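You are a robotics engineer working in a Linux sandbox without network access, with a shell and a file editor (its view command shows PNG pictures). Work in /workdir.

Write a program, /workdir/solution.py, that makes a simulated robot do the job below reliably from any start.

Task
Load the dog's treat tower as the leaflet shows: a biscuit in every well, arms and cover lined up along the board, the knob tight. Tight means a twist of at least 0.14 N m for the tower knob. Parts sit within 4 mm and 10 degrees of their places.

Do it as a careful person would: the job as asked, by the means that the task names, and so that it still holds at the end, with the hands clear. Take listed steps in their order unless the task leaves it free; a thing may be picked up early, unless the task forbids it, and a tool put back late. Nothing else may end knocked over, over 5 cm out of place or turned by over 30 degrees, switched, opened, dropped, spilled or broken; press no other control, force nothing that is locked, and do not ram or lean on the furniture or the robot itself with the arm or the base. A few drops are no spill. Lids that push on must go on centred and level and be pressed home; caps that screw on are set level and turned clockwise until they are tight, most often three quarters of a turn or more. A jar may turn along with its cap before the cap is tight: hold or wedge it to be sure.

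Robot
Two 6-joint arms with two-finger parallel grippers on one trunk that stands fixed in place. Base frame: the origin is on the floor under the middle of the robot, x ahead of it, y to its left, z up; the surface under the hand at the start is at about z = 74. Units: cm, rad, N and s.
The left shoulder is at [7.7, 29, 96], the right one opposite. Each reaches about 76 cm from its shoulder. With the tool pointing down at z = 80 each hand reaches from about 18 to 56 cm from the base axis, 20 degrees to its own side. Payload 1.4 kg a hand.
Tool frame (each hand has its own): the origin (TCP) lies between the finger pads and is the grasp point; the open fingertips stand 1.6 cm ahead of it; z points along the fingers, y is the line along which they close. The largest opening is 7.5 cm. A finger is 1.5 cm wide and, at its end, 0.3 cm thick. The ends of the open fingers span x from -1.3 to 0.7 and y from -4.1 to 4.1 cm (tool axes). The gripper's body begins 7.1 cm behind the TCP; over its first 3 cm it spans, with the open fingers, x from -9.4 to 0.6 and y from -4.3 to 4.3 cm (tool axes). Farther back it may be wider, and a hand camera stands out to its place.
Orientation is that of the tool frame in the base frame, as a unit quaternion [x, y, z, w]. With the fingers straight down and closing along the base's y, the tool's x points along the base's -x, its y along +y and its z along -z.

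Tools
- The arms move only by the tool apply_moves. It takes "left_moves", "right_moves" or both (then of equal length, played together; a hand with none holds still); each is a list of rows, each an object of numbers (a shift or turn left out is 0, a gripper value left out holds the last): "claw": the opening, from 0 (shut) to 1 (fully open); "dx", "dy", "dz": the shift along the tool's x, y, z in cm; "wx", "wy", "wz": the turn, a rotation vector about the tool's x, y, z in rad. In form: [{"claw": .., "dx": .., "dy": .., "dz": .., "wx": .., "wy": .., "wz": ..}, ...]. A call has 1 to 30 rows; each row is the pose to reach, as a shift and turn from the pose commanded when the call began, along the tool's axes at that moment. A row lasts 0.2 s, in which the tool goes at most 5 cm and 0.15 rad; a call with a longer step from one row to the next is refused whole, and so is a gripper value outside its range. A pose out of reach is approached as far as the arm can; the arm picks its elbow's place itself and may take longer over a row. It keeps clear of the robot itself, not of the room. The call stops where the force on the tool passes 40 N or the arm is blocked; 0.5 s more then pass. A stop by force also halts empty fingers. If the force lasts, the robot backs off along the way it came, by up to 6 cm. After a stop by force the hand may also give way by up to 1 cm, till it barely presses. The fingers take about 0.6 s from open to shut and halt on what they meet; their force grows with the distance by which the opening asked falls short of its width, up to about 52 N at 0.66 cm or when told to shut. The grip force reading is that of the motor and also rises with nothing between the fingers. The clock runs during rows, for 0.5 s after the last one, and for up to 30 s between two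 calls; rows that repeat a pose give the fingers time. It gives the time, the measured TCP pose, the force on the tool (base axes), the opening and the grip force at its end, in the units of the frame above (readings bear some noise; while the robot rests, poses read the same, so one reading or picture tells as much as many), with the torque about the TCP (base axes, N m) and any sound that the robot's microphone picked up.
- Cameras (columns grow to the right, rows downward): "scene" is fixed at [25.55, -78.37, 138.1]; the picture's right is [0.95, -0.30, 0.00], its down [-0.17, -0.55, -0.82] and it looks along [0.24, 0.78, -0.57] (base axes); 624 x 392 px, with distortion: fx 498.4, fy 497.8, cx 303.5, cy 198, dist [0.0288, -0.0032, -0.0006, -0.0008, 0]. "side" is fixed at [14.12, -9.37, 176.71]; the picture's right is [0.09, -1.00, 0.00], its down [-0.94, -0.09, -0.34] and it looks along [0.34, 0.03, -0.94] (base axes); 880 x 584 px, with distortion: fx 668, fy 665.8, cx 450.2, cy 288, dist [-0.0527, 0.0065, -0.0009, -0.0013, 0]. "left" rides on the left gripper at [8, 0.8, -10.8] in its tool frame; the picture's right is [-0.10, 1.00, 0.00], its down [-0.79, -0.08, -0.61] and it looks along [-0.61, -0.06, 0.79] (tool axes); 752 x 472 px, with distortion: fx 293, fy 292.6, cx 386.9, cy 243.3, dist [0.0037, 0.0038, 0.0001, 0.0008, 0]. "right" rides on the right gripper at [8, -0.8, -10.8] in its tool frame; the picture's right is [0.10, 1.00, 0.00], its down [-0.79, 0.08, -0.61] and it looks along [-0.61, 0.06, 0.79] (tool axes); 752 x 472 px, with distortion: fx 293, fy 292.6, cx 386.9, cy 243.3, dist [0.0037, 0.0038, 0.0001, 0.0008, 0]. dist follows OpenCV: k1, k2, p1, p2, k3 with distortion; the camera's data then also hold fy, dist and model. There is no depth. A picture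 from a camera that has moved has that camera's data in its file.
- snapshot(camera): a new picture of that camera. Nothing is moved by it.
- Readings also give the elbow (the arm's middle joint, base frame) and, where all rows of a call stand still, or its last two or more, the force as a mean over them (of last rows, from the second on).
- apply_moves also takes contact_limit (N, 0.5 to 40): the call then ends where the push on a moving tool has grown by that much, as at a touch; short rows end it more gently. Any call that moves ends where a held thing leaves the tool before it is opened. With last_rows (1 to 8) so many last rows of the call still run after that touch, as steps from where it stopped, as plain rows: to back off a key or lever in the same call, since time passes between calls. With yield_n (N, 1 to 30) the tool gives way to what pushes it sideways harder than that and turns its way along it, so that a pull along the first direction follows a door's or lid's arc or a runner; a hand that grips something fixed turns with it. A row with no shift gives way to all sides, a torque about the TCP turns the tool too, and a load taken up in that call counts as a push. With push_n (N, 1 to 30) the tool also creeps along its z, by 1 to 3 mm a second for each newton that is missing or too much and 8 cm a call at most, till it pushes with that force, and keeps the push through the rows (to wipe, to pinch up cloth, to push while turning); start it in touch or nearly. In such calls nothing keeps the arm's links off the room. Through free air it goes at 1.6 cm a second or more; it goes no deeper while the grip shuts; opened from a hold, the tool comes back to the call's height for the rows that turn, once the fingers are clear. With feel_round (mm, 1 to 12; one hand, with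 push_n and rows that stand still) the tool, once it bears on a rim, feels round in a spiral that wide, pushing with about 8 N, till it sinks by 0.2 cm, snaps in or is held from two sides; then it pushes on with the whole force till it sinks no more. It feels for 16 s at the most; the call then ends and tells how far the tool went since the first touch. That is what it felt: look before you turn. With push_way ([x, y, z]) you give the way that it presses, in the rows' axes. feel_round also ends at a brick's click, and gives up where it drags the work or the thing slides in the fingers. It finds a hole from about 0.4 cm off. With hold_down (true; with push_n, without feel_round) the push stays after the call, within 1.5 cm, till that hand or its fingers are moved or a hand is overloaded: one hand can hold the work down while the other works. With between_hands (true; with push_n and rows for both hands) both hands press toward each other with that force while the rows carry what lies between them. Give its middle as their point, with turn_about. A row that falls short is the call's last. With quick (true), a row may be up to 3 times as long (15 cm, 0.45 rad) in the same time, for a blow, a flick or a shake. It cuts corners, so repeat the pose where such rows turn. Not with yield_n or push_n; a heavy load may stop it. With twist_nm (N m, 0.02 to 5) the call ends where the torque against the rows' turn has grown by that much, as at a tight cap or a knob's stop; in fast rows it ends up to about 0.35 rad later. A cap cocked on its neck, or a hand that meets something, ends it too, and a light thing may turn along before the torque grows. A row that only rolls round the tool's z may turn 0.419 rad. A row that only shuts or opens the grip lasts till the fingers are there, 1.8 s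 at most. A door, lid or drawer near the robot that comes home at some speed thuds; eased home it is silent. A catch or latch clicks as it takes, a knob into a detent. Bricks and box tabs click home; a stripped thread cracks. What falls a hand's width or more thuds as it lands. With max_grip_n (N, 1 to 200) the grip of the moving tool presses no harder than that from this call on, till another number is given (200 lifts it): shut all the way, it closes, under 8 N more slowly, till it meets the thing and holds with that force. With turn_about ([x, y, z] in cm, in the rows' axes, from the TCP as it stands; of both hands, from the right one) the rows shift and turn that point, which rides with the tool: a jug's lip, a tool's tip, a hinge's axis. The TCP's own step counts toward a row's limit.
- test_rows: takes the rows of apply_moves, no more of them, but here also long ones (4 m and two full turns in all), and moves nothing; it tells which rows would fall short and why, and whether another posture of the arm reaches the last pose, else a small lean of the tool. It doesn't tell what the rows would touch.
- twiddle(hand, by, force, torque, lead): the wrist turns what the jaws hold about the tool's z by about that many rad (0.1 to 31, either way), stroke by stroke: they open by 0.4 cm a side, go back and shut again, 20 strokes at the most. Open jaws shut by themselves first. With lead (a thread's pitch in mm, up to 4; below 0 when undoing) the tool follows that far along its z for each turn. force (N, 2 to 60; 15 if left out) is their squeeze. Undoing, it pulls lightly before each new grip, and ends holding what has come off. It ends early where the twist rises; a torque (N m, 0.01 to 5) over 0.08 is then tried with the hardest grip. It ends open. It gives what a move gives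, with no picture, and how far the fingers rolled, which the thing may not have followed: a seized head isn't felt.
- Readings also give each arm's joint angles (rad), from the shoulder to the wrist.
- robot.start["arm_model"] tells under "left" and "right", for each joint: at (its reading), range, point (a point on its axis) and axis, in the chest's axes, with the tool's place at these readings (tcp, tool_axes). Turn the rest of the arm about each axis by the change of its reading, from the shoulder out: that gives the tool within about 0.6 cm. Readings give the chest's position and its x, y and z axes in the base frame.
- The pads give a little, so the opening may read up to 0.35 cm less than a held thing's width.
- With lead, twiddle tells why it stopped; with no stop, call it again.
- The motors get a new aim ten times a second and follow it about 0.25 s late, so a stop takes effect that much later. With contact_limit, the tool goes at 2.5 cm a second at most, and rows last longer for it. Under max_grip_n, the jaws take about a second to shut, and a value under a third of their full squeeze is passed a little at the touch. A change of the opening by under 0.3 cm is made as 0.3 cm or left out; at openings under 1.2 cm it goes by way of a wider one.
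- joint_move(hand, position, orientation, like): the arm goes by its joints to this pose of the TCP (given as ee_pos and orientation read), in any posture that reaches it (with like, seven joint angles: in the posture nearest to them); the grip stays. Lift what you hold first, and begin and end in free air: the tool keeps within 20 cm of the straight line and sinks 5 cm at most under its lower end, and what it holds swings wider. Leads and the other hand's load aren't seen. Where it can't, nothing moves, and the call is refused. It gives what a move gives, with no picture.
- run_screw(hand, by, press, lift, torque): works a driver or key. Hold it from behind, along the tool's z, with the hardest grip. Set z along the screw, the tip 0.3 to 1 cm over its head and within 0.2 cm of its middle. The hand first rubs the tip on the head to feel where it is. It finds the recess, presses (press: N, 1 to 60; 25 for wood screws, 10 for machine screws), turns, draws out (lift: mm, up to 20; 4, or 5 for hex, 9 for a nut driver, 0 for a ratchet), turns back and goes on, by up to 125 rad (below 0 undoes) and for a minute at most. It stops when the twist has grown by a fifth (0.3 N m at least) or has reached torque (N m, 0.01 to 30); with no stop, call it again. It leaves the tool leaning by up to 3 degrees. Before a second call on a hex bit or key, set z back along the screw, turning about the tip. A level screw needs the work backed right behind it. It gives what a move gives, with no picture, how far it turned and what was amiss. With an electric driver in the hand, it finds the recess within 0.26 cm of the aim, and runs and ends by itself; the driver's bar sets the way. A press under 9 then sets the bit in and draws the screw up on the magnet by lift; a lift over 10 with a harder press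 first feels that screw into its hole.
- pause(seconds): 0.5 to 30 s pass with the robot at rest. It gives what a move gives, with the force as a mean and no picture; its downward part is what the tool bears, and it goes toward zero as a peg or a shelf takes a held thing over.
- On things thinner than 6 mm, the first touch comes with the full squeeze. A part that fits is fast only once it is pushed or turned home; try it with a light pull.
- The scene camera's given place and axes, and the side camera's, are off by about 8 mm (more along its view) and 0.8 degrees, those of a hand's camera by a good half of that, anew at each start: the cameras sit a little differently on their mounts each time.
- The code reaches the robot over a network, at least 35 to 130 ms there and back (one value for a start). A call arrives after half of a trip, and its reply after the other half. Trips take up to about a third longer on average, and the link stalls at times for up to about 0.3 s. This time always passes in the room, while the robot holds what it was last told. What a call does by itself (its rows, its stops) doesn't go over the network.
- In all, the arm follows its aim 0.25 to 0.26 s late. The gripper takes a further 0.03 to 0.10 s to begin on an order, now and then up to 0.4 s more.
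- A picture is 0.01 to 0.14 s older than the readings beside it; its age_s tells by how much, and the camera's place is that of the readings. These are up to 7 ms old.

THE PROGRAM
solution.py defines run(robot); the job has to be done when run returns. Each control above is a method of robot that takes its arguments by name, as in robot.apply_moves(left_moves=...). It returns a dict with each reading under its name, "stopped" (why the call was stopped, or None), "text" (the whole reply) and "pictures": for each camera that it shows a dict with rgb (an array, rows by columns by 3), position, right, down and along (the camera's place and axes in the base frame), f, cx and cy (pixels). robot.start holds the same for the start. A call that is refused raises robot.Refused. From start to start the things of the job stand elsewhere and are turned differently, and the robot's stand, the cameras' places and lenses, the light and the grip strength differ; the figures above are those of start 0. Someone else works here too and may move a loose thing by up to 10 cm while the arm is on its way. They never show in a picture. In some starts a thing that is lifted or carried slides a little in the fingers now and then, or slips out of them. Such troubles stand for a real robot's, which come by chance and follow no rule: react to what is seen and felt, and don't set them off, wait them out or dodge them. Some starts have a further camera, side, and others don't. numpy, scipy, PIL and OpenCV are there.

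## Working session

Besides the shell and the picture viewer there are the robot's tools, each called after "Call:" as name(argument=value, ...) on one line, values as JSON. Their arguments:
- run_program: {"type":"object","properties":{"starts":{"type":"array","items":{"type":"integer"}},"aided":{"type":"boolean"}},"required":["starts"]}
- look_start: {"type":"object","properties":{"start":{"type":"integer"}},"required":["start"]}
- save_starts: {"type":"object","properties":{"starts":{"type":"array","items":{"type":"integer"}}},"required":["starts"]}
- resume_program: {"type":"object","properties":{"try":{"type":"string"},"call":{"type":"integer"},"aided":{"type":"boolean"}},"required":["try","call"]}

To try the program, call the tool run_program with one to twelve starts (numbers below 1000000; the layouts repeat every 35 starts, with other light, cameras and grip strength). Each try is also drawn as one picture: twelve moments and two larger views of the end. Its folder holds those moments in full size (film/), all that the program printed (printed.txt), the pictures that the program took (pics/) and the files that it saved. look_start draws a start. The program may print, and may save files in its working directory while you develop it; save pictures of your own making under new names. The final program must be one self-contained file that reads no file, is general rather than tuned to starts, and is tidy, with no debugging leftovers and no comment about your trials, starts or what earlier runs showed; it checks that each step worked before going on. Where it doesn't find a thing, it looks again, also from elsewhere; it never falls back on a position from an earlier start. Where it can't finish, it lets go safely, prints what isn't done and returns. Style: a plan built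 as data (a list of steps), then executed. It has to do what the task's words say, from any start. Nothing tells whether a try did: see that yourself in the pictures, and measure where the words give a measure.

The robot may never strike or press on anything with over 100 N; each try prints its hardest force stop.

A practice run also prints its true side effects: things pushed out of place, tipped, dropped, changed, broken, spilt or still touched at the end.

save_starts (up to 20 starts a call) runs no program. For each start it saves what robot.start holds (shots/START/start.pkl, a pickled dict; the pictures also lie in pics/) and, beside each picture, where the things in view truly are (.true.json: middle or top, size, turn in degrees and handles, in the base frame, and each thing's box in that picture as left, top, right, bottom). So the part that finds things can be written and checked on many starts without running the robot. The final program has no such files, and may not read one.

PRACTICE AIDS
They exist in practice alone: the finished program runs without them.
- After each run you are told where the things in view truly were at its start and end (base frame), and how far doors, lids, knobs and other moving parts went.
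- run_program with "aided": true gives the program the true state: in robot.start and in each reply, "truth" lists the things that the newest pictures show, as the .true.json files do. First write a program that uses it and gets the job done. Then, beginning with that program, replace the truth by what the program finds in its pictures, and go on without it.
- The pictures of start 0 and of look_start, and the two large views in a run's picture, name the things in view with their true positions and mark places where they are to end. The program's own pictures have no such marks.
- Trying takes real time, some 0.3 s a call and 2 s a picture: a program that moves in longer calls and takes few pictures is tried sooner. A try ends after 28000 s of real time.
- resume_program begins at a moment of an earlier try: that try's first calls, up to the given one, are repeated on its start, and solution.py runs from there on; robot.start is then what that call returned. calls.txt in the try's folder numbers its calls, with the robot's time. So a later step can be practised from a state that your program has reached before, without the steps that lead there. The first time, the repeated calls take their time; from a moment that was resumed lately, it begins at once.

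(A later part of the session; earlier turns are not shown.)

```bash
cd /workdir/runs; for s in 2 6 27 4 15; do echo "== $s"; grep -B1 -E "STEP" 037_start$s/log.txt | grep "biscu" | sed -E 's/.*look ([0-9]+ .).*biscu/\1/' | cut -c1-80; done; grep -E "STOP|SOUND|TROUBLE|SLID" 037_start{2,6,27}/log.txt | sed -E 's/d\[.*SLID/ SLID/' | cut -c1-150; grep -B4 -A8 "left the tool" 037_start2/log.txt | cut -c1-160 | head -20
```

```text
== 2
16 r 0.85/16 est[ 6.77 -0.09  4.69] true[ 6.7  -0.18  4.5 ] yaw 69.5/62 tilt 0.0
23 r 0.88/15 est[-6.71  0.04  4.6 ] true[-6.7   0.08  4.5 ] yaw 89.3/-57 tilt 0.
43 r 0.87/15 est[-6.81  0.01  6.93] true[-6.8   0.08  7.  ] yaw 69.4/-3 tilt 0.0
49 r 0.79/18 est[ 6.84 -0.09  7.  ] true[ 6.9  -0.08  7.  ] yaw 80.6/22 tilt 0.0
66 r 0.91/15 est[ 6.77 -0.28  9.35] true[ 6.81 -0.28  9.4 ] yaw 78.3/-80 tilt 0.
73 r 0.85/16 est[-6.76  0.27  9.4 ] true[-6.8   0.18  9.4 ] yaw 47.2/85 tilt 0.0
== 6
14 l 0.83/17 est[ 6.85 -0.28  4.63] true[ 6.8  -0.22  4.5 ] yaw 38.0/-20 tilt 0.
21 l 0.93/15 est[-6.69  0.28  4.64] true[-6.7   0.22  4.5 ] yaw 78.2/65 tilt 0.0
40 l 0.87/16 est[-6.59  0.13  6.93] true[-6.6   0.12  7.  ] yaw 68.1/-36 tilt 0.
46 l 0.80/17 est[ 6.79 -0.23  7.02] true[ 6.8  -0.12  7.  ] yaw 48.2/-9 tilt 0.0
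65 l 0.79/16 est[6.67 0.01 9.34] true[6.8  0.18 9.4 ] yaw 29.2/58 tilt 0.0/0 0.2
73 l 0.77/17 est[-6.83  0.16  9.45] true[-6.9   0.02  9.4 ] yaw 68.5/46 tilt 0.0
== 27
17 l 0.87/16 est[6.69 0.21 4.57] true[6.69 0.17 4.5 ] yaw 21.8/78 tilt 0.0/0 0.3
24 r 0.90/15 est[-6.78 -0.21  4.63] true[-6.8  -0.26  4.5 ] yaw -88.6/14 tilt 0.
44 r 0.84/15 est[-6.83  0.07  6.99] true[-6.87 -0.04  7.  ] yaw 68.5/57 tilt 0.0
50 l 0.84/16 est[ 6.73 -0.11  6.99] true[ 6.75 -0.14  7.  ] yaw 49.1/74 tilt 0.0
68 l 0.90/15 est[6.73 0.3  9.34] true[6.72 0.37 9.4 ] yaw 52.1/-72 tilt 0.0/0 0.
74 r 0.87/14 est[-6.81 -0.07  9.38] true[-6.79 -0.16  9.4 ] yaw 50.8/-71 tilt 0.
== 4
14 l 0.86/15 est[6.84 0.08 4.53] true[6.8  0.18 4.5 ] yaw 9.9/4 tilt 0.0/0 0.1s
20 r 0.85/16 est[-6.88  0.05  4.64] true[-7.   -0.08  4.5 ] yaw 89.7/34 tilt 0.0
38 r 0.84/15 est[-6.79  0.08  6.97] true[-6.8   0.02  7.  ] yaw 69.3/59 tilt 0.0
46 l 0.82/14 est[ 6.87 -0.06  6.93] true[ 7.   -0.02  7.  ] yaw 9.5/-35 tilt 0.0
== 15
19 l 0.98/15 est[6.86 0.09 4.62] true[ 6.77 -0.06  4.5 ] yaw 40.7/-53 tilt 0.0/0
25 r 0.87/15 est[-6.8  -0.12  4.55] true[-6.86 -0.06  4.5 ] yaw -89.6/81 tilt 0.
44 r 0.80/15 est[-6.76  0.08  6.98] true[-6.77  0.06  7.  ] yaw 89.4/-26 tilt 0.
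53 l 0.77/15 est[ 6.64 -0.06  6.99] true[ 6.67 -0.07  7.  ] yaw 39.6/29 tilt 0.0
037_start2/log.txt: 127   238 STOP stopped in row 10 (left hand): the held thing left the tool; the commanded pose is now the measured one
037_start2/log.txt: 127   238 SOUND heard thud
037_start2/log.txt: 127   238 TROUBLE stopped in row 10 (left hand): the held thing left the tool; the commanded pose is now the measured one
037_start2/log.txt: 152   280  look 29 l  SLID [-0.07 -0.02 -0.56] 1.9 0.1s
037_start2/log.txt: 482   873 TROUBLE the right hand fell short
037_start6/log.txt: 813  1495 TROUBLE the blue arm isn't where it was
 112   209  take yellow arm left tilt 54 [69.53 20.1  74.  ]
 115   220  look 24 l d[ 0.1  0.1 -0.2  0.2  0.1 -0. ] yello 0.74/118 0.1s
 117   222  look 25 l d[-0.1 -0.   0.   0.1  0.2 -0.1] yello 0.47/56 0.5s
 126   234   gap 3.95 57.2
 127   238 STOP stopped in row 10 (left hand): the held thing left the tool; the commanded pose is now the measured one
 127   238 SOUND heard thud
 127   238 TROUBLE stopped in row 10 (left hand): the held thing left the tool; the commanded pose is now the measured one
 129   242  take yellow arm left tilt 54 [69.53 20.44 74.  ]
 131   247  look 26 l d[ 0.   0.1 -0.2  0.1  0.1 -0. ] yello 0.69/119 0.1s
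 133   250  look 27 l d[ 0.   0.   0.1 -0.   0.1 -0. ] yello 0.56/55 0.8s
 142   263   gap 3.96 59.3
 144   269  look 28 l d[-0.1  0.1 -0.8  1.1  0.5 -0.2] board 0.70/153 yello 0.66/55 est[ 0.6   0.37 15.57] true[ 0.69  0.61 15.7 ] yaw 48.7/48 tilt 2.5/2 0.1s
 152   280  look 29 l d[0.1 0.1 0.  0.2 0.1 0.1] board 0.69/156 yello 0.68/55 est[ 0.32 -0.02 14.33] true[ 0.4   0.21 14.4 ] yaw 51.1/50 tilt 2.7/2 SLID [-0.07 
 156   284  look 30 l d[-0.1 -0.1 -0.  -0.1  0.1 -0.1] board 0.69/138 yello 0.65/55 est[-0.16  0.04 15.01] true[-0.11  0.3  15.1 ] yaw 49.5/48 tilt 0.5/1 0.1s
 165   310  slid in 9 calls [-0.28  0.21 -0.36  0.26  0.31  0.  ] [-0.4, 0.3, -0.1]
```

```bash
cd /workdir/runs; for s in 2 6 27; do echo "== $s"; grep "stroke" 037_start$s/log.txt | awk 'NR%5==1' | cut -c1-140; grep "stroke" 037_start$s/log.txt | tail -n 3 | cut -c1-160;  tail -n 4 037_start$s/log.txt | cut -c1-330; done; sed -n '/STEP set_knob/,/STEP tighten/p' 037_start2/log.txt | cut -c1-170
```

```text
== 2
 499   902  stroke r [40. 90.] left 0.86 M -0.01 0.03 0.05
 555  1009  stroke r [40. 90.] left 0.70 M -0.01 0.02 0.05
 610  1114  stroke r [40. 90.] left 0.56 M 0.02 0.05 0.07
 665  1218  stroke r [40. 90.] left 0.41 M -0.02 0.03 0.09
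 768  1383  stroke r [40. 90.] left 0.24 M -0.02 0.04 0.09
 842  1491  stroke r [40. 90.] left 0.18 M -0.04 0.03 0.08
 882  1549  stroke r [40. 90.] left 0.14 M -0.02 0.04 [0.02, 0.03, 0.08, 0.11, 0.13, 0.16, 0.18, 0.23, 0.21, 0.22]
 890  1562  stroke r [40. 90.] left 0.11 M 0.25 0.47 [0.25, 0.7]
 890  1562  stroke r [40. 90.] left 0.11 M 0.25 0.47 [0.25, 0.7]
 892  1564  look 128 r d[-0.  -0.   0.  -0.2 -0.3 -0. ] board 0.91/152 blue  0.77/16 yaw -0.9/-1 yello 0.73/19 yaw -0.8/-1 green 0.79/24 yaw -0.1/-1 cover 0.75/62 yaw 0.5/0 knob 0.72/45 est[-0.   -0.   13.12] true[ 0.   0.  13.1] yaw 52.9/59 tilt 0.0/0 0.1s
 892  1564 STEP withdraw
 893  1568 END cpu 122
== 6
 483   884  stroke l [50. 90.] left 0.92 M 0.01 0.04 0.06
 547  1008  stroke l [50. 90.] left 0.77 M 0.01 0.04 0.07
 608  1127  stroke l [50. 90.] left 0.63 M 0.01 0.03 0.05
 663  1236  stroke l [50. 90.] left 0.48 M 0.03 0.04 0.1
 719  1346  stroke l [50. 90.] left 0.33 M -0.04 0.02 0.07
 764  1420  stroke l [50. 90.] left 0.25 M -0.04 0.03 0.09
 798  1472  stroke l [50. 90.] left 0.23 M 0.00 0.04 0.16
 811  1493  stroke l [50. 90.] left 0.21 M 0.08 0.22 [0.08, 0.12, 0.11, 0.21, 0.24, 0.23, 0.24, 0.78]
 813  1495  look 123 l d[-0.  -0.1 -0.1 -0.2 -0.6  0. ] board 0.66/122 blue  0.00/0 yaw 1.1/-1 yello 0.00/0 yaw 1.0/-1 green 0.55/10 yaw 1.8/-2 cover 0.46/108 yaw 4.6/1 knob 0.76/31 est[ 0.    0.   13.23] true[ 0.   0.  13.1] yaw -58.6/72 tilt 0.0/0 0.3s
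 815  1499  look 124 l d[ 0.1  0.1  0.3  0.4  0.8 -0. ] board 0.77/250 blue  0.83/34 yaw -0.8/-1 yello 0.40/34 yaw -0.4/-1 green 0.76/36 yaw -0.8/-2 cover 0.41/58 yaw 1.7/1 knob 0.71/18 est[ 0.    0.   13.24] true[ 0.   0.  13.1] yaw -58.2/72 tilt 0.0/0 2.3s
 815  1499 STEP withdraw
 816  1506 END cpu 99
== 27
 508   881  stroke r [45. 90.] left 0.88 M 0.03 0.04 0.07
 568   994  stroke r [45. 90.] left 0.72 M 0.00 0.03 0.06
 627  1104  stroke r [45. 90.] left 0.57 M 0.00 0.04 0.08
 686  1213  stroke r [45. 90.] left 0.42 M 0.00 0.03 0.07
 790  1378  stroke r [45. 90.] left 0.25 M -0.01 0.03 0.07
 858  1477  stroke r [45. 90.] left 0.19 M -0.04 0.03 0.09
 895  1531  stroke r [45. 90.] left 0.16 M -0.05 0.04 0.12
 907  1550  stroke r [45. 90.] left 0.12 M 0.06 0.21 [0.06, 0.11, 0.2, 0.21, 0.27, 0.26, 0.82]
 907  1550  stroke r [45. 90.] left 0.12 M 0.06 0.21 [0.06, 0.11, 0.2, 0.21, 0.27, 0.26, 0.82]
 909  1552  look 122 r d[ 0.  -0.  -0.1 -0.1 -0.5  0. ] board 0.77/169 blue  0.79/15 yaw 1.3/1 yello 0.82/21 yaw 0.8/0 green 0.59/29 yaw 0.9/-1 cover 0.83/78 yaw -0.1/-1 knob 0.72/42 est[ 0.    0.   13.11] true[ 0.  -0.  13.1] yaw 55.6/72 tilt 0.0/0 0.2s
 909  1552 STEP withdraw
 910  1556 END cpu 89
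 449   824 STEP set_knob
 449   824  take knob right tilt 45 [ 70.19 -40.31  74.  ]
 451   830  look 95 r d[-0.1 -0.  -0.1 -0.  -0.   0. ] knob 0.80/43 0.2s
 453   833  look 96 r d[-0.  -0.1 -0.2  0.9 -0.2  0. ] knob 0.88/42 0.2s
 457   838   gap 3.86 59.2
 459   844  look 97 r d[ 0.1  0.1 -0.2 -0.5  0.6  0.1] board 0.62/224 knob 0.88/33 est[ 0.57 -0.2  16.28] true[ 0.7  -0.09 16.3 ] yaw 62.2/54 tilt 0.9/0 0.3s
 465   851  look 98 r d[ 0.  -0.   0.1  0.1  0.6 -0. ] board 0.61/262 knob 0.85/33 est[ 0.01  0.07 14.42] true[-0.   0.1 14.2] yaw 61.3/62 tilt 3.2/5 0.3s
 472   860  look 99 r d[ 0.  -0.   0.   0.1  0.2 -0. ] board 0.62/250 knob 0.85/33 est[-0.08 -0.13 14.48] true[ 0.  -0.1 14.3] yaw 58.3/59 tilt 2.3/3 0.3s
 479   869  look 100 r d[ 0.  -0.  -0.1  0.2  0.  -0. ] board 0.64/258 knob 0.84/32 est[ 0.01 -0.06 14.41] true[ 0.   0.  14.3] yaw 58.1/59 tilt 2.4/3 0.3s
 481   871  look 101 r d[ 0.  -0.   0.2  0.1 -0.2 -0. ] board 0.65/267 knob 0.88/33 est[-0.06 -0.17 13.91] true[ 0.   0.  13.8] yaw 57.6/58 tilt 1.4/0 0.3s
 482   873 TROUBLE the right hand fell short
 482   873 STEP tighten
```

```bash
cd /workdir && ls && wc -l src/* dev/wrap.py && cat build.sh && cat src/a_head.py src/b_shapes.py
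```

```text
__pycache__
build.sh
dev
pics
runs
shots
solution.py
src
src_old3
start0
   82 src/a_head.py
  154 src/b_shapes.py
  295 src/c_vision.py
   77 src/d_arm.py
  236 src/e_hand.py
  244 src/f_scene.py
  223 src/g_plan.py
  420 src/h_skills.py
   45 src/z_main.py
  101 dev/wrap.py
 1877 total
#!/bin/bash
# build.sh [extra dev files]: joins the sources into solution.py
cd /workdir; python3 - "$@" <<'PY'
import glob,sys
parts=[open(f).read().strip('\n') for f in sorted(glob.glob('src/[a-z]_*.py'))+sys.argv[1:]]
open('solution.py','w').write('\n\n\n'.join(parts)+'\n')
PY
python3 -m py_compile solution.py && wc -l solution.py
"""Loads the dog's treat tower: arm, two biscuits (three times), cover, knob."""
from functools import lru_cache

import cv2
import numpy as np
from scipy.optimize import least_squares
from scipy.spatial import ConvexHull
from scipy.spatial.transform import Rotation

# ---------------------------------------------------------------- sizes (cm)
TABLE = 74.0
BOARD_L, BOARD_W, BOARD_H, BOARD_CORNER = 28.0, 17.0, 3.25, 2.25
POST_R, POST_H, STUD_R, STUD_TOP = 0.79, 11.65, 0.38, 12.9
END_R, WAIST, WELL_AT, WELL_R, WELL_DEPTH, HOLE_R = 2.91, 4.0, 6.8, 2.0, 1.8, 0.84
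ARM_H, COVER_H = 2.4, 1.4
BISCUIT_R, BISCUIT_H = 1.48, 1.43
KNOB_R, KNOB_H = 1.95, 2.35
FULL_GAP = 7.5
UP = np.array([0.0, 0.0, 1.0])


# ---------------------------------------------------------------- poses
def turn(v):
    return cv2.Rodrigues(np.asarray(v, float))[0]


def turn_vector(R):
    return Rotation.from_matrix(R).as_rotvec()


def pose(p=(0, 0, 0), R=np.eye(3)):
    T = np.eye(4)
    T[:3, :3], T[:3, 3] = R, p
    return T


def flat(x, y, z, yaw=0.0):
    return pose((x, y, z), turn(UP * yaw))


def inverse(T):
    return pose(-T[:3, :3].T @ T[:3, 3], T[:3, :3].T)


def carry(T, points):
    return np.asarray(points, float) @ T[:3, :3].T + T[:3, 3]


def yaw_of(T):
    return np.arctan2(T[1, 0], T[0, 0])


def wrap(angle, period=2 * np.pi):
    return (angle + period / 2) % period - period / 2


def heading(yaw):
    return np.array([np.cos(yaw), np.sin(yaw), 0.0])


def length(v):
    return float(np.linalg.norm(v))


def twist(T, target):
    """The shift and the turn, in base axes, that lead from one pose to another."""
    return np.r_[target[:3, 3] - T[:3, 3], turn_vector(target[:3, :3] @ T[:3, :3].T)]


def twisted(T, step):
    return pose(T[:3, 3] + step[:3], turn(step[3:]) @ T[:3, :3])


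def shifted(T, shift):
    return pose(T[:3, 3] + shift, T[:3, :3])


def tool_pose(p, yaw, tilt):
    """Fingers down, closing level, and swung by tilt toward the heading yaw."""
    return pose(p, turn(UP * yaw) @ turn([0, -tilt, 0]) @ np.diag([-1.0, 1.0, -1.0]))


# ---------------------------------------------------------------- shapes
class Solid:
    """A convex body: its faces, and points along its edges that may lie on its outline."""

    def __init__(self, corners, spacing=0.45):
        self.corners = corners = np.asarray(corners, float)
        hull = ConvexHull(corners)
        self.planes = np.unique(hull.equations.round(6), axis=0)
        self.uppers = self.planes[self.planes[:, 2] > -0.01]
        self.middle = (corners.min(0) + corners.max(0)) / 2
        self.radius = np.linalg.norm(corners - self.middle, axis=1).max()
        rows = []
        for face, others in enumerate(hull.neighbors):
            for k, other in enumerate(others):
                one, two = hull.equations[face], hull.equations[other]
                if other > face and one[:3] @ two[:3] < 0.99999:
                    a, b = corners[np.delete(hull.simplices[face], k)]
                    n = int(np.ceil(length(b - a) / spacing))
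                    rows += [np.r_[a + (b - a) * (i + 0.5) / n, (b - a) / n, one[:3], two[:3]] for i in range(n)]
        self.points, self.steps, self.face_a, self.face_b = np.split(np.array(rows), 4, axis=1)

    def outline(self, eye, gloss):
        """Points, edge steps and outward directions of the outline as seen from eye, without a top that mirrors."""
        sight = eye - self.points
        sight /= np.linalg.norm(sight, axis=1)[:, None]
        one, two = ((sight * face).sum(1) > gloss * (face[:, 2] > 0.99) for face in (self.face_a, self.face_b))
        on = one != two
        return self.points[on], self.steps[on], (self.face_a + self.face_b)[on]

    def entry(self, eye, points, grow=0.0):
        """Where each ray from eye enters the body (1 is at its point; inf is a miss)."""
        rays = points - eye
        out = np.full(len(points), np.inf)
        near = (np.linalg.norm(np.cross(rays, self.middle - eye), axis=1)
                < (self.radius + 2 * grow + 0.1) * np.linalg.norm(rays, axis=1))
        if near.any():
            room = grow - self.planes[:, 3] - self.planes[:, :3] @ eye
            rate = rays[near] @ self.planes[:, :3].T
            rate[np.abs(rate) < 1e-9] = 1e-9
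            at = room / rate
            first = np.where(rate < 0, at, 0).max(1)
            last = np.where(rate > 0, at, np.inf).min(1)
            out[near] = np.where(first < last, first, np.inf)
        return out


def circle(radius, sides=32, x=0.0):
    a = np.arange(sides) * 2 * np.pi / sides
    return np.c_[x + radius * np.cos(a), radius * np.sin(a)]


def rounded_rectangle(half_x, half_y, corner):
    a = np.linspace(0, np.pi / 2, 7)
    quarter = np.c_[half_x - corner + corner * np.cos(a), half_y - corner + corner * np.sin(a)]
    return np.vstack([quarter * (i, j) for i in (1, -1) for j in (1, -1)])


def prism(outline, low, high, bevel):
    """An upright prism with bevelled rims; outline(inset) gives its corners."""
    rings = [(bevel, low), (0, low + bevel), (0, high - bevel), (bevel, high)]
    return Solid(np.vstack([np.c_[outline(i), np.full(len(outline(i)), z)] for i, z in rings]))


def box(xs, ys, zs):
    return Solid([(x, y, z) for x in xs for y in ys for z in zs], spacing=2.0)


class Shape:
    """Convex bodies, round holes (x, radius) in the top, the weight (N), and the slope below which the top mirrors."""

    def __init__(self, solids, height, holes=(), weight=0.0, gloss=0.0):
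        self.solids, self.height, self.holes, self.weight, self.gloss = solids, height, holes, weight, gloss
        self.long = max(np.abs(solid.corners[:, 0]).max() for solid in solids) > 5

    def open_to(self, eye, points):
        """Which points are seen through a hole in the top face."""
        out = np.zeros(len(points), bool)
        for x, radius in self.holes if eye[2] > self.height + 1 else ():
            through = eye + (points - eye) * (self.height - eye[2]) / np.minimum(points[:, 2:] - eye[2], -0.1)
            out |= ((np.hypot(through[:, 0] - x, through[:, 1]) < radius - 0.05)
                    & (np.hypot(points[:, 0] - x, points[:, 1]) < radius))
        return out

    def hole_rims(self, eye):
        """Points, edge steps and directions into the hole, for what shows of each dark opening."""
        for x, radius in self.holes if eye[2] > self.height + 1 else ():
            centre = np.array([x, 0, 0])
            way = np.c_[circle(1.0, 24), np.zeros(24)]
            rings = [(radius + HOLE_BEVEL, self.height), (radius, self.height - HOLE_BEVEL)]
            for (r, z), (r_other, z_other) in (rings, rings[::-1]):
                points = centre + way * r + UP * z
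                through = eye + (points - eye) * (z_other - eye[2]) / (z - eye[2])
                on = np.linalg.norm((through - centre)[:, :2], axis=1) < r_other
                yield points[on], np.cross(UP, way[on]) * r * np.pi / 12, -way[on]


HOLE_BEVEL = 0.07
ARM_BEVEL, BOARD_BEVEL = 0.08, 0.35


def swivel_shape(height, wells, weight):
    def waist(inset):
        return np.array([(x, y * (WAIST / 2 - inset)) for x in (-WELL_AT, WELL_AT) for y in (-1, 1)])

    ends = [prism(lambda inset, x=x: circle(END_R - inset, x=x), 0, height, ARM_BEVEL) for x in (-WELL_AT, WELL_AT)]
    holes = [(0, HOLE_R)] + [(x, WELL_R) for x in (-WELL_AT, WELL_AT) if wells]
    return Shape(ends + [prism(waist, 0, height, ARM_BEVEL)], height, holes, weight)


def make_shapes():
    return {
        "arm": swivel_shape(ARM_H, True, 0.8),
        "cover": swivel_shape(COVER_H, False, 0.6),
        "biscuit": Shape([prism(lambda i: circle(BISCUIT_R - i, 24), 0, BISCUIT_H, 0.1)], BISCUIT_H),
        "knob": Shape([prism(lambda i: circle(KNOB_R - i, 24), 0, KNOB_H, 0.04)], KNOB_H, gloss=0.33),
        "board": Shape([prism(lambda i: rounded_rectangle(BOARD_L / 2 - i, BOARD_W / 2 - i, BOARD_CORNER - i),
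                              0, BOARD_H, BOARD_BEVEL)], BOARD_H),
        "post": Shape([prism(lambda i: circle(POST_R - i, 24), BOARD_H - 0.3, POST_H, 0.25),
                       prism(lambda i: circle(STUD_R - i, 16), POST_H - 0.2, STUD_TOP, 0.08)], STUD_TOP),
    }


SHAPES = make_shapes()

# A finger's sections: z, far x, near x, and its inner and outer face from the pad's plane.
FINGER = [(1.6, -0.45, 0.7, 0.0, 0.2), (0.6, -1.45, 0.7, 0.0, 0.32), (-1.25, -3.0, 0.7, 0.06, 0.66),
          (-4.85, -6.0, 0.7, 0.15, 2.12), (-5.7, -7.0, 0.7, 0.24, 2.35)]


def finger_shape(side):
    def section(z, far, near, inner, outer):
        return [(x, side * y, z) for x in (far, near) for y in (inner, outer)]

    return Shape([Solid(section(*a) + section(*b), 0.25) for a, b in zip(FINGER, FINGER[1:])], 0.0)


FINGERS = {side: finger_shape(side) for side in (-1, 1)}
PALM = Shape([box((-9.4, 0.7), (-6.2, 6.2), (-7.1, -5.7)), box((-9.4, 0.7), (-4.6, 4.6), (-20.0, -7.1))], 0.0)


@lru_cache
def gripper_points(gap, sign):
    """Points on the underside of a gripper: those of its fingertips, and all others."""
    edges = np.vstack([solid.points[::2] for solid in FINGERS[1].solids]) + (0, gap / 2, 0)
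    fingers = np.vstack([edges, edges * (1, -1, 1)])
    palm = [(x, y, -5.7) for x in np.linspace(-9.4, 0.7, 11) for y in np.linspace(-6, 6, 13)]
    flank = [(0.7, y, z) for y in np.linspace(-4.3, 4.3, 9) for z in np.linspace(-10, -6, 5)]
    wrist = [(x, y, z) for x, y in circle(3.2, 12, -4.4) for z in np.linspace(-20, -11, 7)]
    stalk = [(x, 0.7 * sign, -11.6) for x in np.linspace(-1, 7, 9)]
    cube = np.array([(x, y, z) for x in (-1, 0, 1) for y in (-1, 0, 1) for z in (-1, 0, 1)]) * 1.15
    camera = cube @ turn([0, 0.658, 0]) + (8.67, 0.7 * sign, -11.67)
    return fingers, np.vstack([palm, flank, wrist, stalk, camera])
```

```bash
cd /workdir && cat src/c_vision.py
```

```text
# ---------------------------------------------------------------- vision
class Body:
    """A pose, given in its parent's frame, and how far a fit may move it along its own six axes."""

    def __init__(self, name, local, shape=None, colour=None, parent=None, doubt=0.0):
        self.name, self.local, self.shape, self.colour, self.parent = name, local, shape, colour, parent
        self.doubt = np.zeros(6) + doubt
        self.support = self.seen = 0.0

    @property
    def pose(self):
        return self.local if self.parent is None else self.parent.pose @ self.local

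    @property
    def place(self):
        return self.pose[:3, 3]

    def chain(self):
        return [self] + (self.parent.chain() if self.parent else [])


# Hue and its spread (degrees), and the range of saturation, of each colour.
COLOURS = {"blue": (215, 22, 0.25, 1.0), "green": (115, 32, 0.22, 1.0), "yellow": (45, 8, 0.7, 1.0),
           "white": (40, 40, 0.0, 0.42), "red": (5, 13, 0.5, 1.0), "biscuit": (28, 7, 0.5, 0.85),
           "wood": (32, 8, 0.42, 0.78)}


def likeness(rgb, colour):
    """How well each colour fits a named one, from 0 to 1."""
    hsv = cv2.cvtColor(np.ascontiguousarray(rgb, np.float32).reshape(1, -1, 3), cv2.COLOR_RGB2HSV)
    hue, saturation, value = np.moveaxis(hsv.reshape(rgb.shape), -1, 0)
    if colour == "dark":
        return np.clip((0.6 - value) / 0.15, 0, 1) * np.clip((1.1 - saturation) / 0.6, 0, 1)
    if colour == "steel":
        return np.clip((0.65 - saturation) / 0.3, 0.1, 1)
    middle, spread, low, high = COLOURS[colour]
    off = np.maximum(low - saturation, saturation - high).clip(0) / 0.08
    tint = np.abs(wrap(hue - middle, 360)) / spread * (np.clip(saturation / 0.25, 0, 1) if low == 0 else 1)
    return np.exp(-0.5 * tint ** 4 - 0.5 * off ** 2) * np.clip(value / 0.08, 0, 1)


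class View:
    """A picture, the camera that took it, and the parts of its hand that are in the way."""

    def __init__(self, picture, camera, blockers=()):
        self.rgb = cv2.GaussianBlur(picture["rgb"].astype(np.float32) / 255, (0, 0), 0.7)
        self.focus = np.array([picture["f"], picture.get("fy", picture["f"])])
        self.centre = np.array([picture["cx"], picture["cy"]]) + PIXEL_OFFSET
        self.dist = picture.get("dist", np.zeros(5))
        self.size = np.array(self.rgb.shape[1::-1])
        self.camera, self.blockers, self.likeness = camera, list(blockers), {}

    def project(self, points):
        """Pixels of points in the base frame, and whether they lie in the picture."""
        q = carry(inverse(self.camera.pose), points)
        x, y = (q[:, :2] / np.maximum(q[:, 2:], 0.1)).clip(-2, 2).T
        k1, k2, p1, p2, k3 = self.dist
        r = x * x + y * y
        radial = 1 + r * (k1 + r * (k2 + r * k3))
        pixels = np.c_[x * radial + 2 * p1 * x * y + p2 * (r + 2 * x * x),
                       y * radial + p1 * (r + 2 * y * y) + 2 * p2 * x * y] * self.focus + self.centre
        return pixels, (q[:, 2] > 1.5) & (pixels > 3).all(1) & (pixels < self.size - 4).all(1)

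    def slopes(self, points):
        """How the pixels change with the points: one 2 x 3 matrix each."""
        R = self.camera.pose[:3, :3]
        q = (points - self.camera.place) @ R
        S = np.zeros((len(q), 2, 3))
        S[:, 0, 0] = S[:, 1, 1] = 1
        S[:, :, 2] = -q[:, :2] / q[:, 2:]
        return (S * self.focus[:, None] / q[:, 2, None, None]) @ R.T

    def colours(self, pixels):
        pixels = pixels.astype(np.float32)
        return cv2.remap(self.rgb, pixels[..., 0], pixels[..., 1], cv2.INTER_LINEAR, borderMode=cv2.BORDER_REPLICATE)

    def hidden(self, points, bodies, grow=0.0):
        """Which points have one of the bodies in front of them."""
        out = np.zeros(len(points), bool)
        for body in bodies:
            back = inverse(body.pose)
            eye, local = carry(back, self.camera.place), carry(back, points)
            behind = np.zeros(len(points), bool)
            for solid in body.shape.solids:
                behind |= solid.entry(eye, local, grow if body.colour in ("dark", None) else -0.03) < 0.995
            out |= behind & ~body.shape.open_to(eye, local)
        return out

    def covered(self, bodies, grow):
        """A mask of the pixels that show one of the bodies."""
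        mask = np.zeros(self.rgb.shape[:2], np.uint8)
        for body in bodies:
            for solid in body.shape.solids:
                points = carry(body.pose, solid.points)
                points = points[carry(inverse(self.camera.pose), points)[:, 2] > 1]
                if len(points) > 2:
                    cv2.fillConvexPoly(mask, cv2.convexHull(self.project(points)[0].astype(np.int32)), 1)
        return cv2.dilate(mask, np.ones((2 * grow + 1,) * 2, np.uint8))


PIXEL_OFFSET = -0.5


def camera_pose(picture):
    axes = np.c_[picture["right"], picture["down"], picture["along"]]
    return pose(picture["position"], Rotation.from_matrix(axes).as_matrix())


class Edges:
    """The visible outline of one body in one view, and the picture's edges across it."""
    STEP = 0.5

    def __init__(self, view, body, others, reach):
        self.view, self.body = view, body
        T = body.pose
        eye = carry(inverse(T), view.camera.place)
        groups = []
        for solid in body.shape.solids:
            points, steps, outward = solid.outline(eye, body.shape.gloss)
            free = np.ones(len(points), bool)
            for other in body.shape.solids:
                if other is not solid:
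                    free &= np.isinf(other.entry(eye, points, -0.005))
            groups.append(np.c_[points, steps, outward, np.zeros(len(points))][free])
        groups += [np.c_[np.hstack(rim), np.ones(len(rim[0]))] for rim in body.shape.hole_rims(eye)]
        rows = np.vstack(groups)
        rows = rows[view.project(carry(T, rows[:, :3]))[1]]
        rows = rows[~view.hidden(carry(T, rows[:, :3]), others, 0.12)]
        self.points, self.rim = rows[:, :3], rows[:, 9] > 0
        self.count = len(rows)
        if self.count:
            world = carry(T, self.points)
            S = view.slopes(world)
            along = np.einsum("nij,nj->ni", S, rows[:, 3:6] @ T[:3, :3].T)
            size = np.linalg.norm(along, axis=1) + 1e-9
            normal = np.c_[along[:, 1], -along[:, 0]] / size[:, None]
            outward = np.einsum("nij,nj->ni", S, rows[:, 6:9] @ T[:3, :3].T)
            self.normal = normal * np.where((normal * outward).sum(1) < 0, -1, 1)[:, None]
            self.weight = np.minimum(size, 6.0) / 6.0
            self.origin = view.project(world)[0]
            self.offsets = np.arange(-reach, reach + 0.1, self.STEP)
            self.score = self.edge_score(reach)

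    def edge_score(self, reach):
        """Along each normal: how much the picture looks like the body's edge, and where that edge lies."""
        pad = 6
        along = np.arange(-reach - pad * self.STEP, reach + pad * self.STEP + 0.1, self.STEP)
        rgb = self.view.colours(self.origin[:, None] + self.normal[:, None] * along[None, :, None])
        like = likeness(rgb, self.body.colour)
        n = len(self.offsets)

        def at(values, k):
            return values[:, pad + k:pad + k + n]

        level = np.maximum(at(rgb, -4), at(rgb, 4)).max(2) + 0.05
        change = np.linalg.norm(at(rgb, 1) - at(rgb, -1), axis=2)
        contrast = np.linalg.norm(at(rgb, 3) - at(rgb, -3), axis=2) / level
        darker = (at(rgb, -4) - at(rgb, 4)).max(2) / level
        inside, outside = at(like, -5), at(like, 5)
        if self.body.colour in ("dark", "white"):
            sign = -1 if self.body.colour == "dark" else 1
            outside = outside * np.clip(1 - sign * (at(rgb, -5) - at(rgb, 5)).mean(2) / level / 0.2, 0, 1)
        kind = np.where(self.rim[:, None], np.clip(darker / 0.2, 0, 1) * (0.3 + 0.7 * inside),
                        (0.05 + 0.95 * inside) * (1 - 0.8 * outside))
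        before, after = np.roll(change, 1, 1), np.roll(change, -1, 1)
        peak = (change >= before) & (change > after)
        peak[:, [0, -1]] = False
        bend = np.minimum(before - 2 * change + after, -1e-9)
        self.where = self.offsets + self.STEP * (0.5 * (before - after) / bend).clip(-0.5, 0.5)
        return peak * kind * np.clip((contrast - 0.03) / 0.15, 0, 1)

    def misses(self, width):
        """For each point: how far its likeliest edge lies, and how much that edge counts."""
        world = carry(self.body.pose, self.points)
        moved = ((self.view.project(world)[0] - self.origin) * self.normal).sum(1)
        apart = self.where - moved[:, None]
        worth = self.score / (1 + (apart / width) ** 2) ** 2
        best = worth.argmax(1)
        rows = np.arange(self.count)
        return world, apart[rows, best], worth[rows, best] * self.weight


def outlines(shown, blockers, reach):
    found = [Edges(view, body, [b for b in {*bodies, *blockers, *view.blockers} if b is not body], reach)
             for view, bodies in shown.items() for body in bodies]
    return [edges for edges in found if edges.count >= 4]


def rough_turn(view, sets, reach):
    """Turns the camera by the shift of the picture that puts most outline points on edges."""
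    tool = view.camera.parent
    sets = [e for e in sets if e.view is view and tool not in e.body.chain()]
    if not sets:
        return
    grid = np.arange(-reach, reach + 0.1, 2.0)
    shifts = np.stack(np.meshgrid(grid, grid), -1).reshape(-1, 2)
    total = np.zeros(len(shifts))
    for e in sets:
        wide = cv2.GaussianBlur(cv2.dilate(e.score.astype(np.float32), np.ones((1, 9), np.uint8)), (9, 1), 3)
        index = ((e.normal @ shifts.T - e.offsets[0]) / e.STEP).round().astype(int).clip(0, len(e.offsets) - 1)
        total += e.weight @ np.take_along_axis(wide, index, 1) / np.sqrt(e.weight.sum() + 5)
    du, dv = shifts[(total * (1 - 0.3 * (shifts ** 2).sum(1) / reach ** 2)).argmax()] / view.focus
    tool.local = view.camera.pose @ pose(R=turn([dv, -du, 0])) @ inverse(view.camera.local)


def fit(shown, blockers=(), reach=12):
    """Moves cameras and bodies, each within its doubt, until the bodies that each view shows lie on its edges."""
    bodies = list(dict.fromkeys(body for group in shown.values() for body in group))
    nodes = list(dict.fromkeys(n for b in bodies + [view.camera for view in shown] for n in b.chain() if n.doubt.any()))
    slot = {n: slice(6 * i, 6 * i + 6) for i, n in enumerate(nodes)}
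    start = [n.local for n in nodes]
    stiffness = np.concatenate([1 / np.maximum(n.doubt, 1e-5) ** 2 for n in nodes])
    if reach > 18:
        sets = outlines(shown, blockers, reach)
        for view in shown:
            rough_turn(view, sets, reach)
    for stage, widths in ((min(reach, 18), np.array([12, 9, 7, 5]) * min(reach, 18) / 18), (9, (5, 4, 3, 2.2)), (4, (2, 1.5, 1.2, 1.2))):
        sets = outlines(shown, blockers, stage)
        for width in widths:
            H = np.diag(stiffness)
            away = [inverse(a) @ n.local for a, n in zip(start, nodes)]
            g = -stiffness * np.concatenate([np.r_[d[:3, 3], turn_vector(d[:3, :3])] for d in away])
            for e in sets:
                world, miss, weight = e.misses(width)
                pull = np.einsum("ni,nij->nj", e.normal, e.view.slopes(world))
                J = np.zeros((e.count, len(g)))
                for sign, chain in ((1, e.body.chain()), (-1, e.view.camera.chain())):
                    for node in chain:
                        if node in slot:
                            T = node.pose
                            J[:, slot[node]] += sign * np.c_[pull @ T[:3, :3],
                                                                 np.cross(world - T[:3, 3], pull) @ T[:3, :3]]
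                weight = weight / (0.7 * width) ** 2
                H += J.T @ (J * weight[:, None])
                g += J.T @ (miss * weight)
            step = np.linalg.solve(H, g)
            for node in nodes:
                s = step[slot[node]]
                node.local = node.local @ pose(s[:3], turn(s[3:]))
    for body in bodies:
        own = [e for e in sets if e.body is body]
        body.seen = sum(e.weight.sum() for e in own)
        body.support = sum(e.misses(2.0)[2].sum() for e in own) / (body.seen + 1e-9)
    return sets


# The table as a grid of cells, for searches and for heights.
CELL, CORNER, CELLS = 0.4, np.array([10.0, -68.0]), (210, 340)
GRID = np.c_[np.indices(CELLS).reshape(2, -1).T * CELL + CORNER, np.zeros(CELLS[0] * CELLS[1])]


def footprint(shape, yaw, grow):
    """The cells, around a middle one, that a shape stands on."""
    half = int((max(np.abs(solid.corners[:, :2]).max() for solid in shape.solids) * 1.2 + 2) / CELL)
    mask = np.zeros((2 * half + 1,) * 2, np.uint8)
    for solid in shape.solids:
        corners = carry(flat(0, 0, 0, yaw), solid.corners)[:, 1::-1] / CELL + half
        cv2.fillConvexPoly(mask, cv2.convexHull((corners * 16).astype(np.int32)), 1, shift=4)
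    change = cv2.dilate if grow > 0 else cv2.erode
    return change(mask, disc(abs(grow))).astype(np.float32)


def disc(cells):
    return cv2.getStructuringElement(cv2.MORPH_ELLIPSE, (2 * cells + 1,) * 2)


def sightings(view, body, blockers, count, floor=TABLE):
    """The likeliest poses, with their scores, at which a thing of this shape and colour lies in a view."""
    if body.colour not in view.likeness:
        view.likeness[body.colour] = likeness(view.rgb, body.colour)
    like, shown = view.likeness[body.colour], 1 - view.covered([*blockers, *view.blockers], 3)
    filled, valid = np.ones(len(GRID), np.float32), np.ones(len(GRID), np.float32)
    for z in (0.25, body.shape.height - 0.15):
        pixels, inside = view.project(GRID + UP * (floor + z))
        at = tuple(np.where(inside[:, None], pixels + 0.5, 0).astype(int).T[::-1])
        valid *= inside * shown[at]
        value = like[at]
        if body.colour == "white" and valid.any():
            light = view.rgb.max(2)[at]
            value = value * np.clip((light / np.median(light[valid > 0]) - 1.12) / 0.2, 0, 1)
        filled = np.minimum(filled, value)
    filled, valid = (filled * valid).reshape(CELLS).astype(np.float32), valid.reshape(CELLS)
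    yaws = np.radians(np.arange(0, 180, 6)) if body.shape.long else [0.0]
    scores = []
    for yaw in yaws:
        inner = footprint(body.shape, yaw, -1)
        ring = footprint(body.shape, yaw, 4) - footprint(body.shape, yaw, 1)
        scores.append(cv2.filter2D(filled + 0.25 * (1 - valid), -1, inner / inner.sum())
                      - 1.5 * cv2.filter2D(filled, -1, ring / ring.sum()))
    best, which = np.max(scores, 0), np.argmax(scores, 0).ravel()
    peaks = np.flatnonzero((best >= cv2.dilate(best, disc(6))) & (best > 0.35))
    peaks = peaks[np.argsort(-best.ravel()[peaks])[:count]]
    return [(flat(*GRID[i, :2], floor, yaws[which[i]]), float(best.ravel()[i])) for i in peaks]
```

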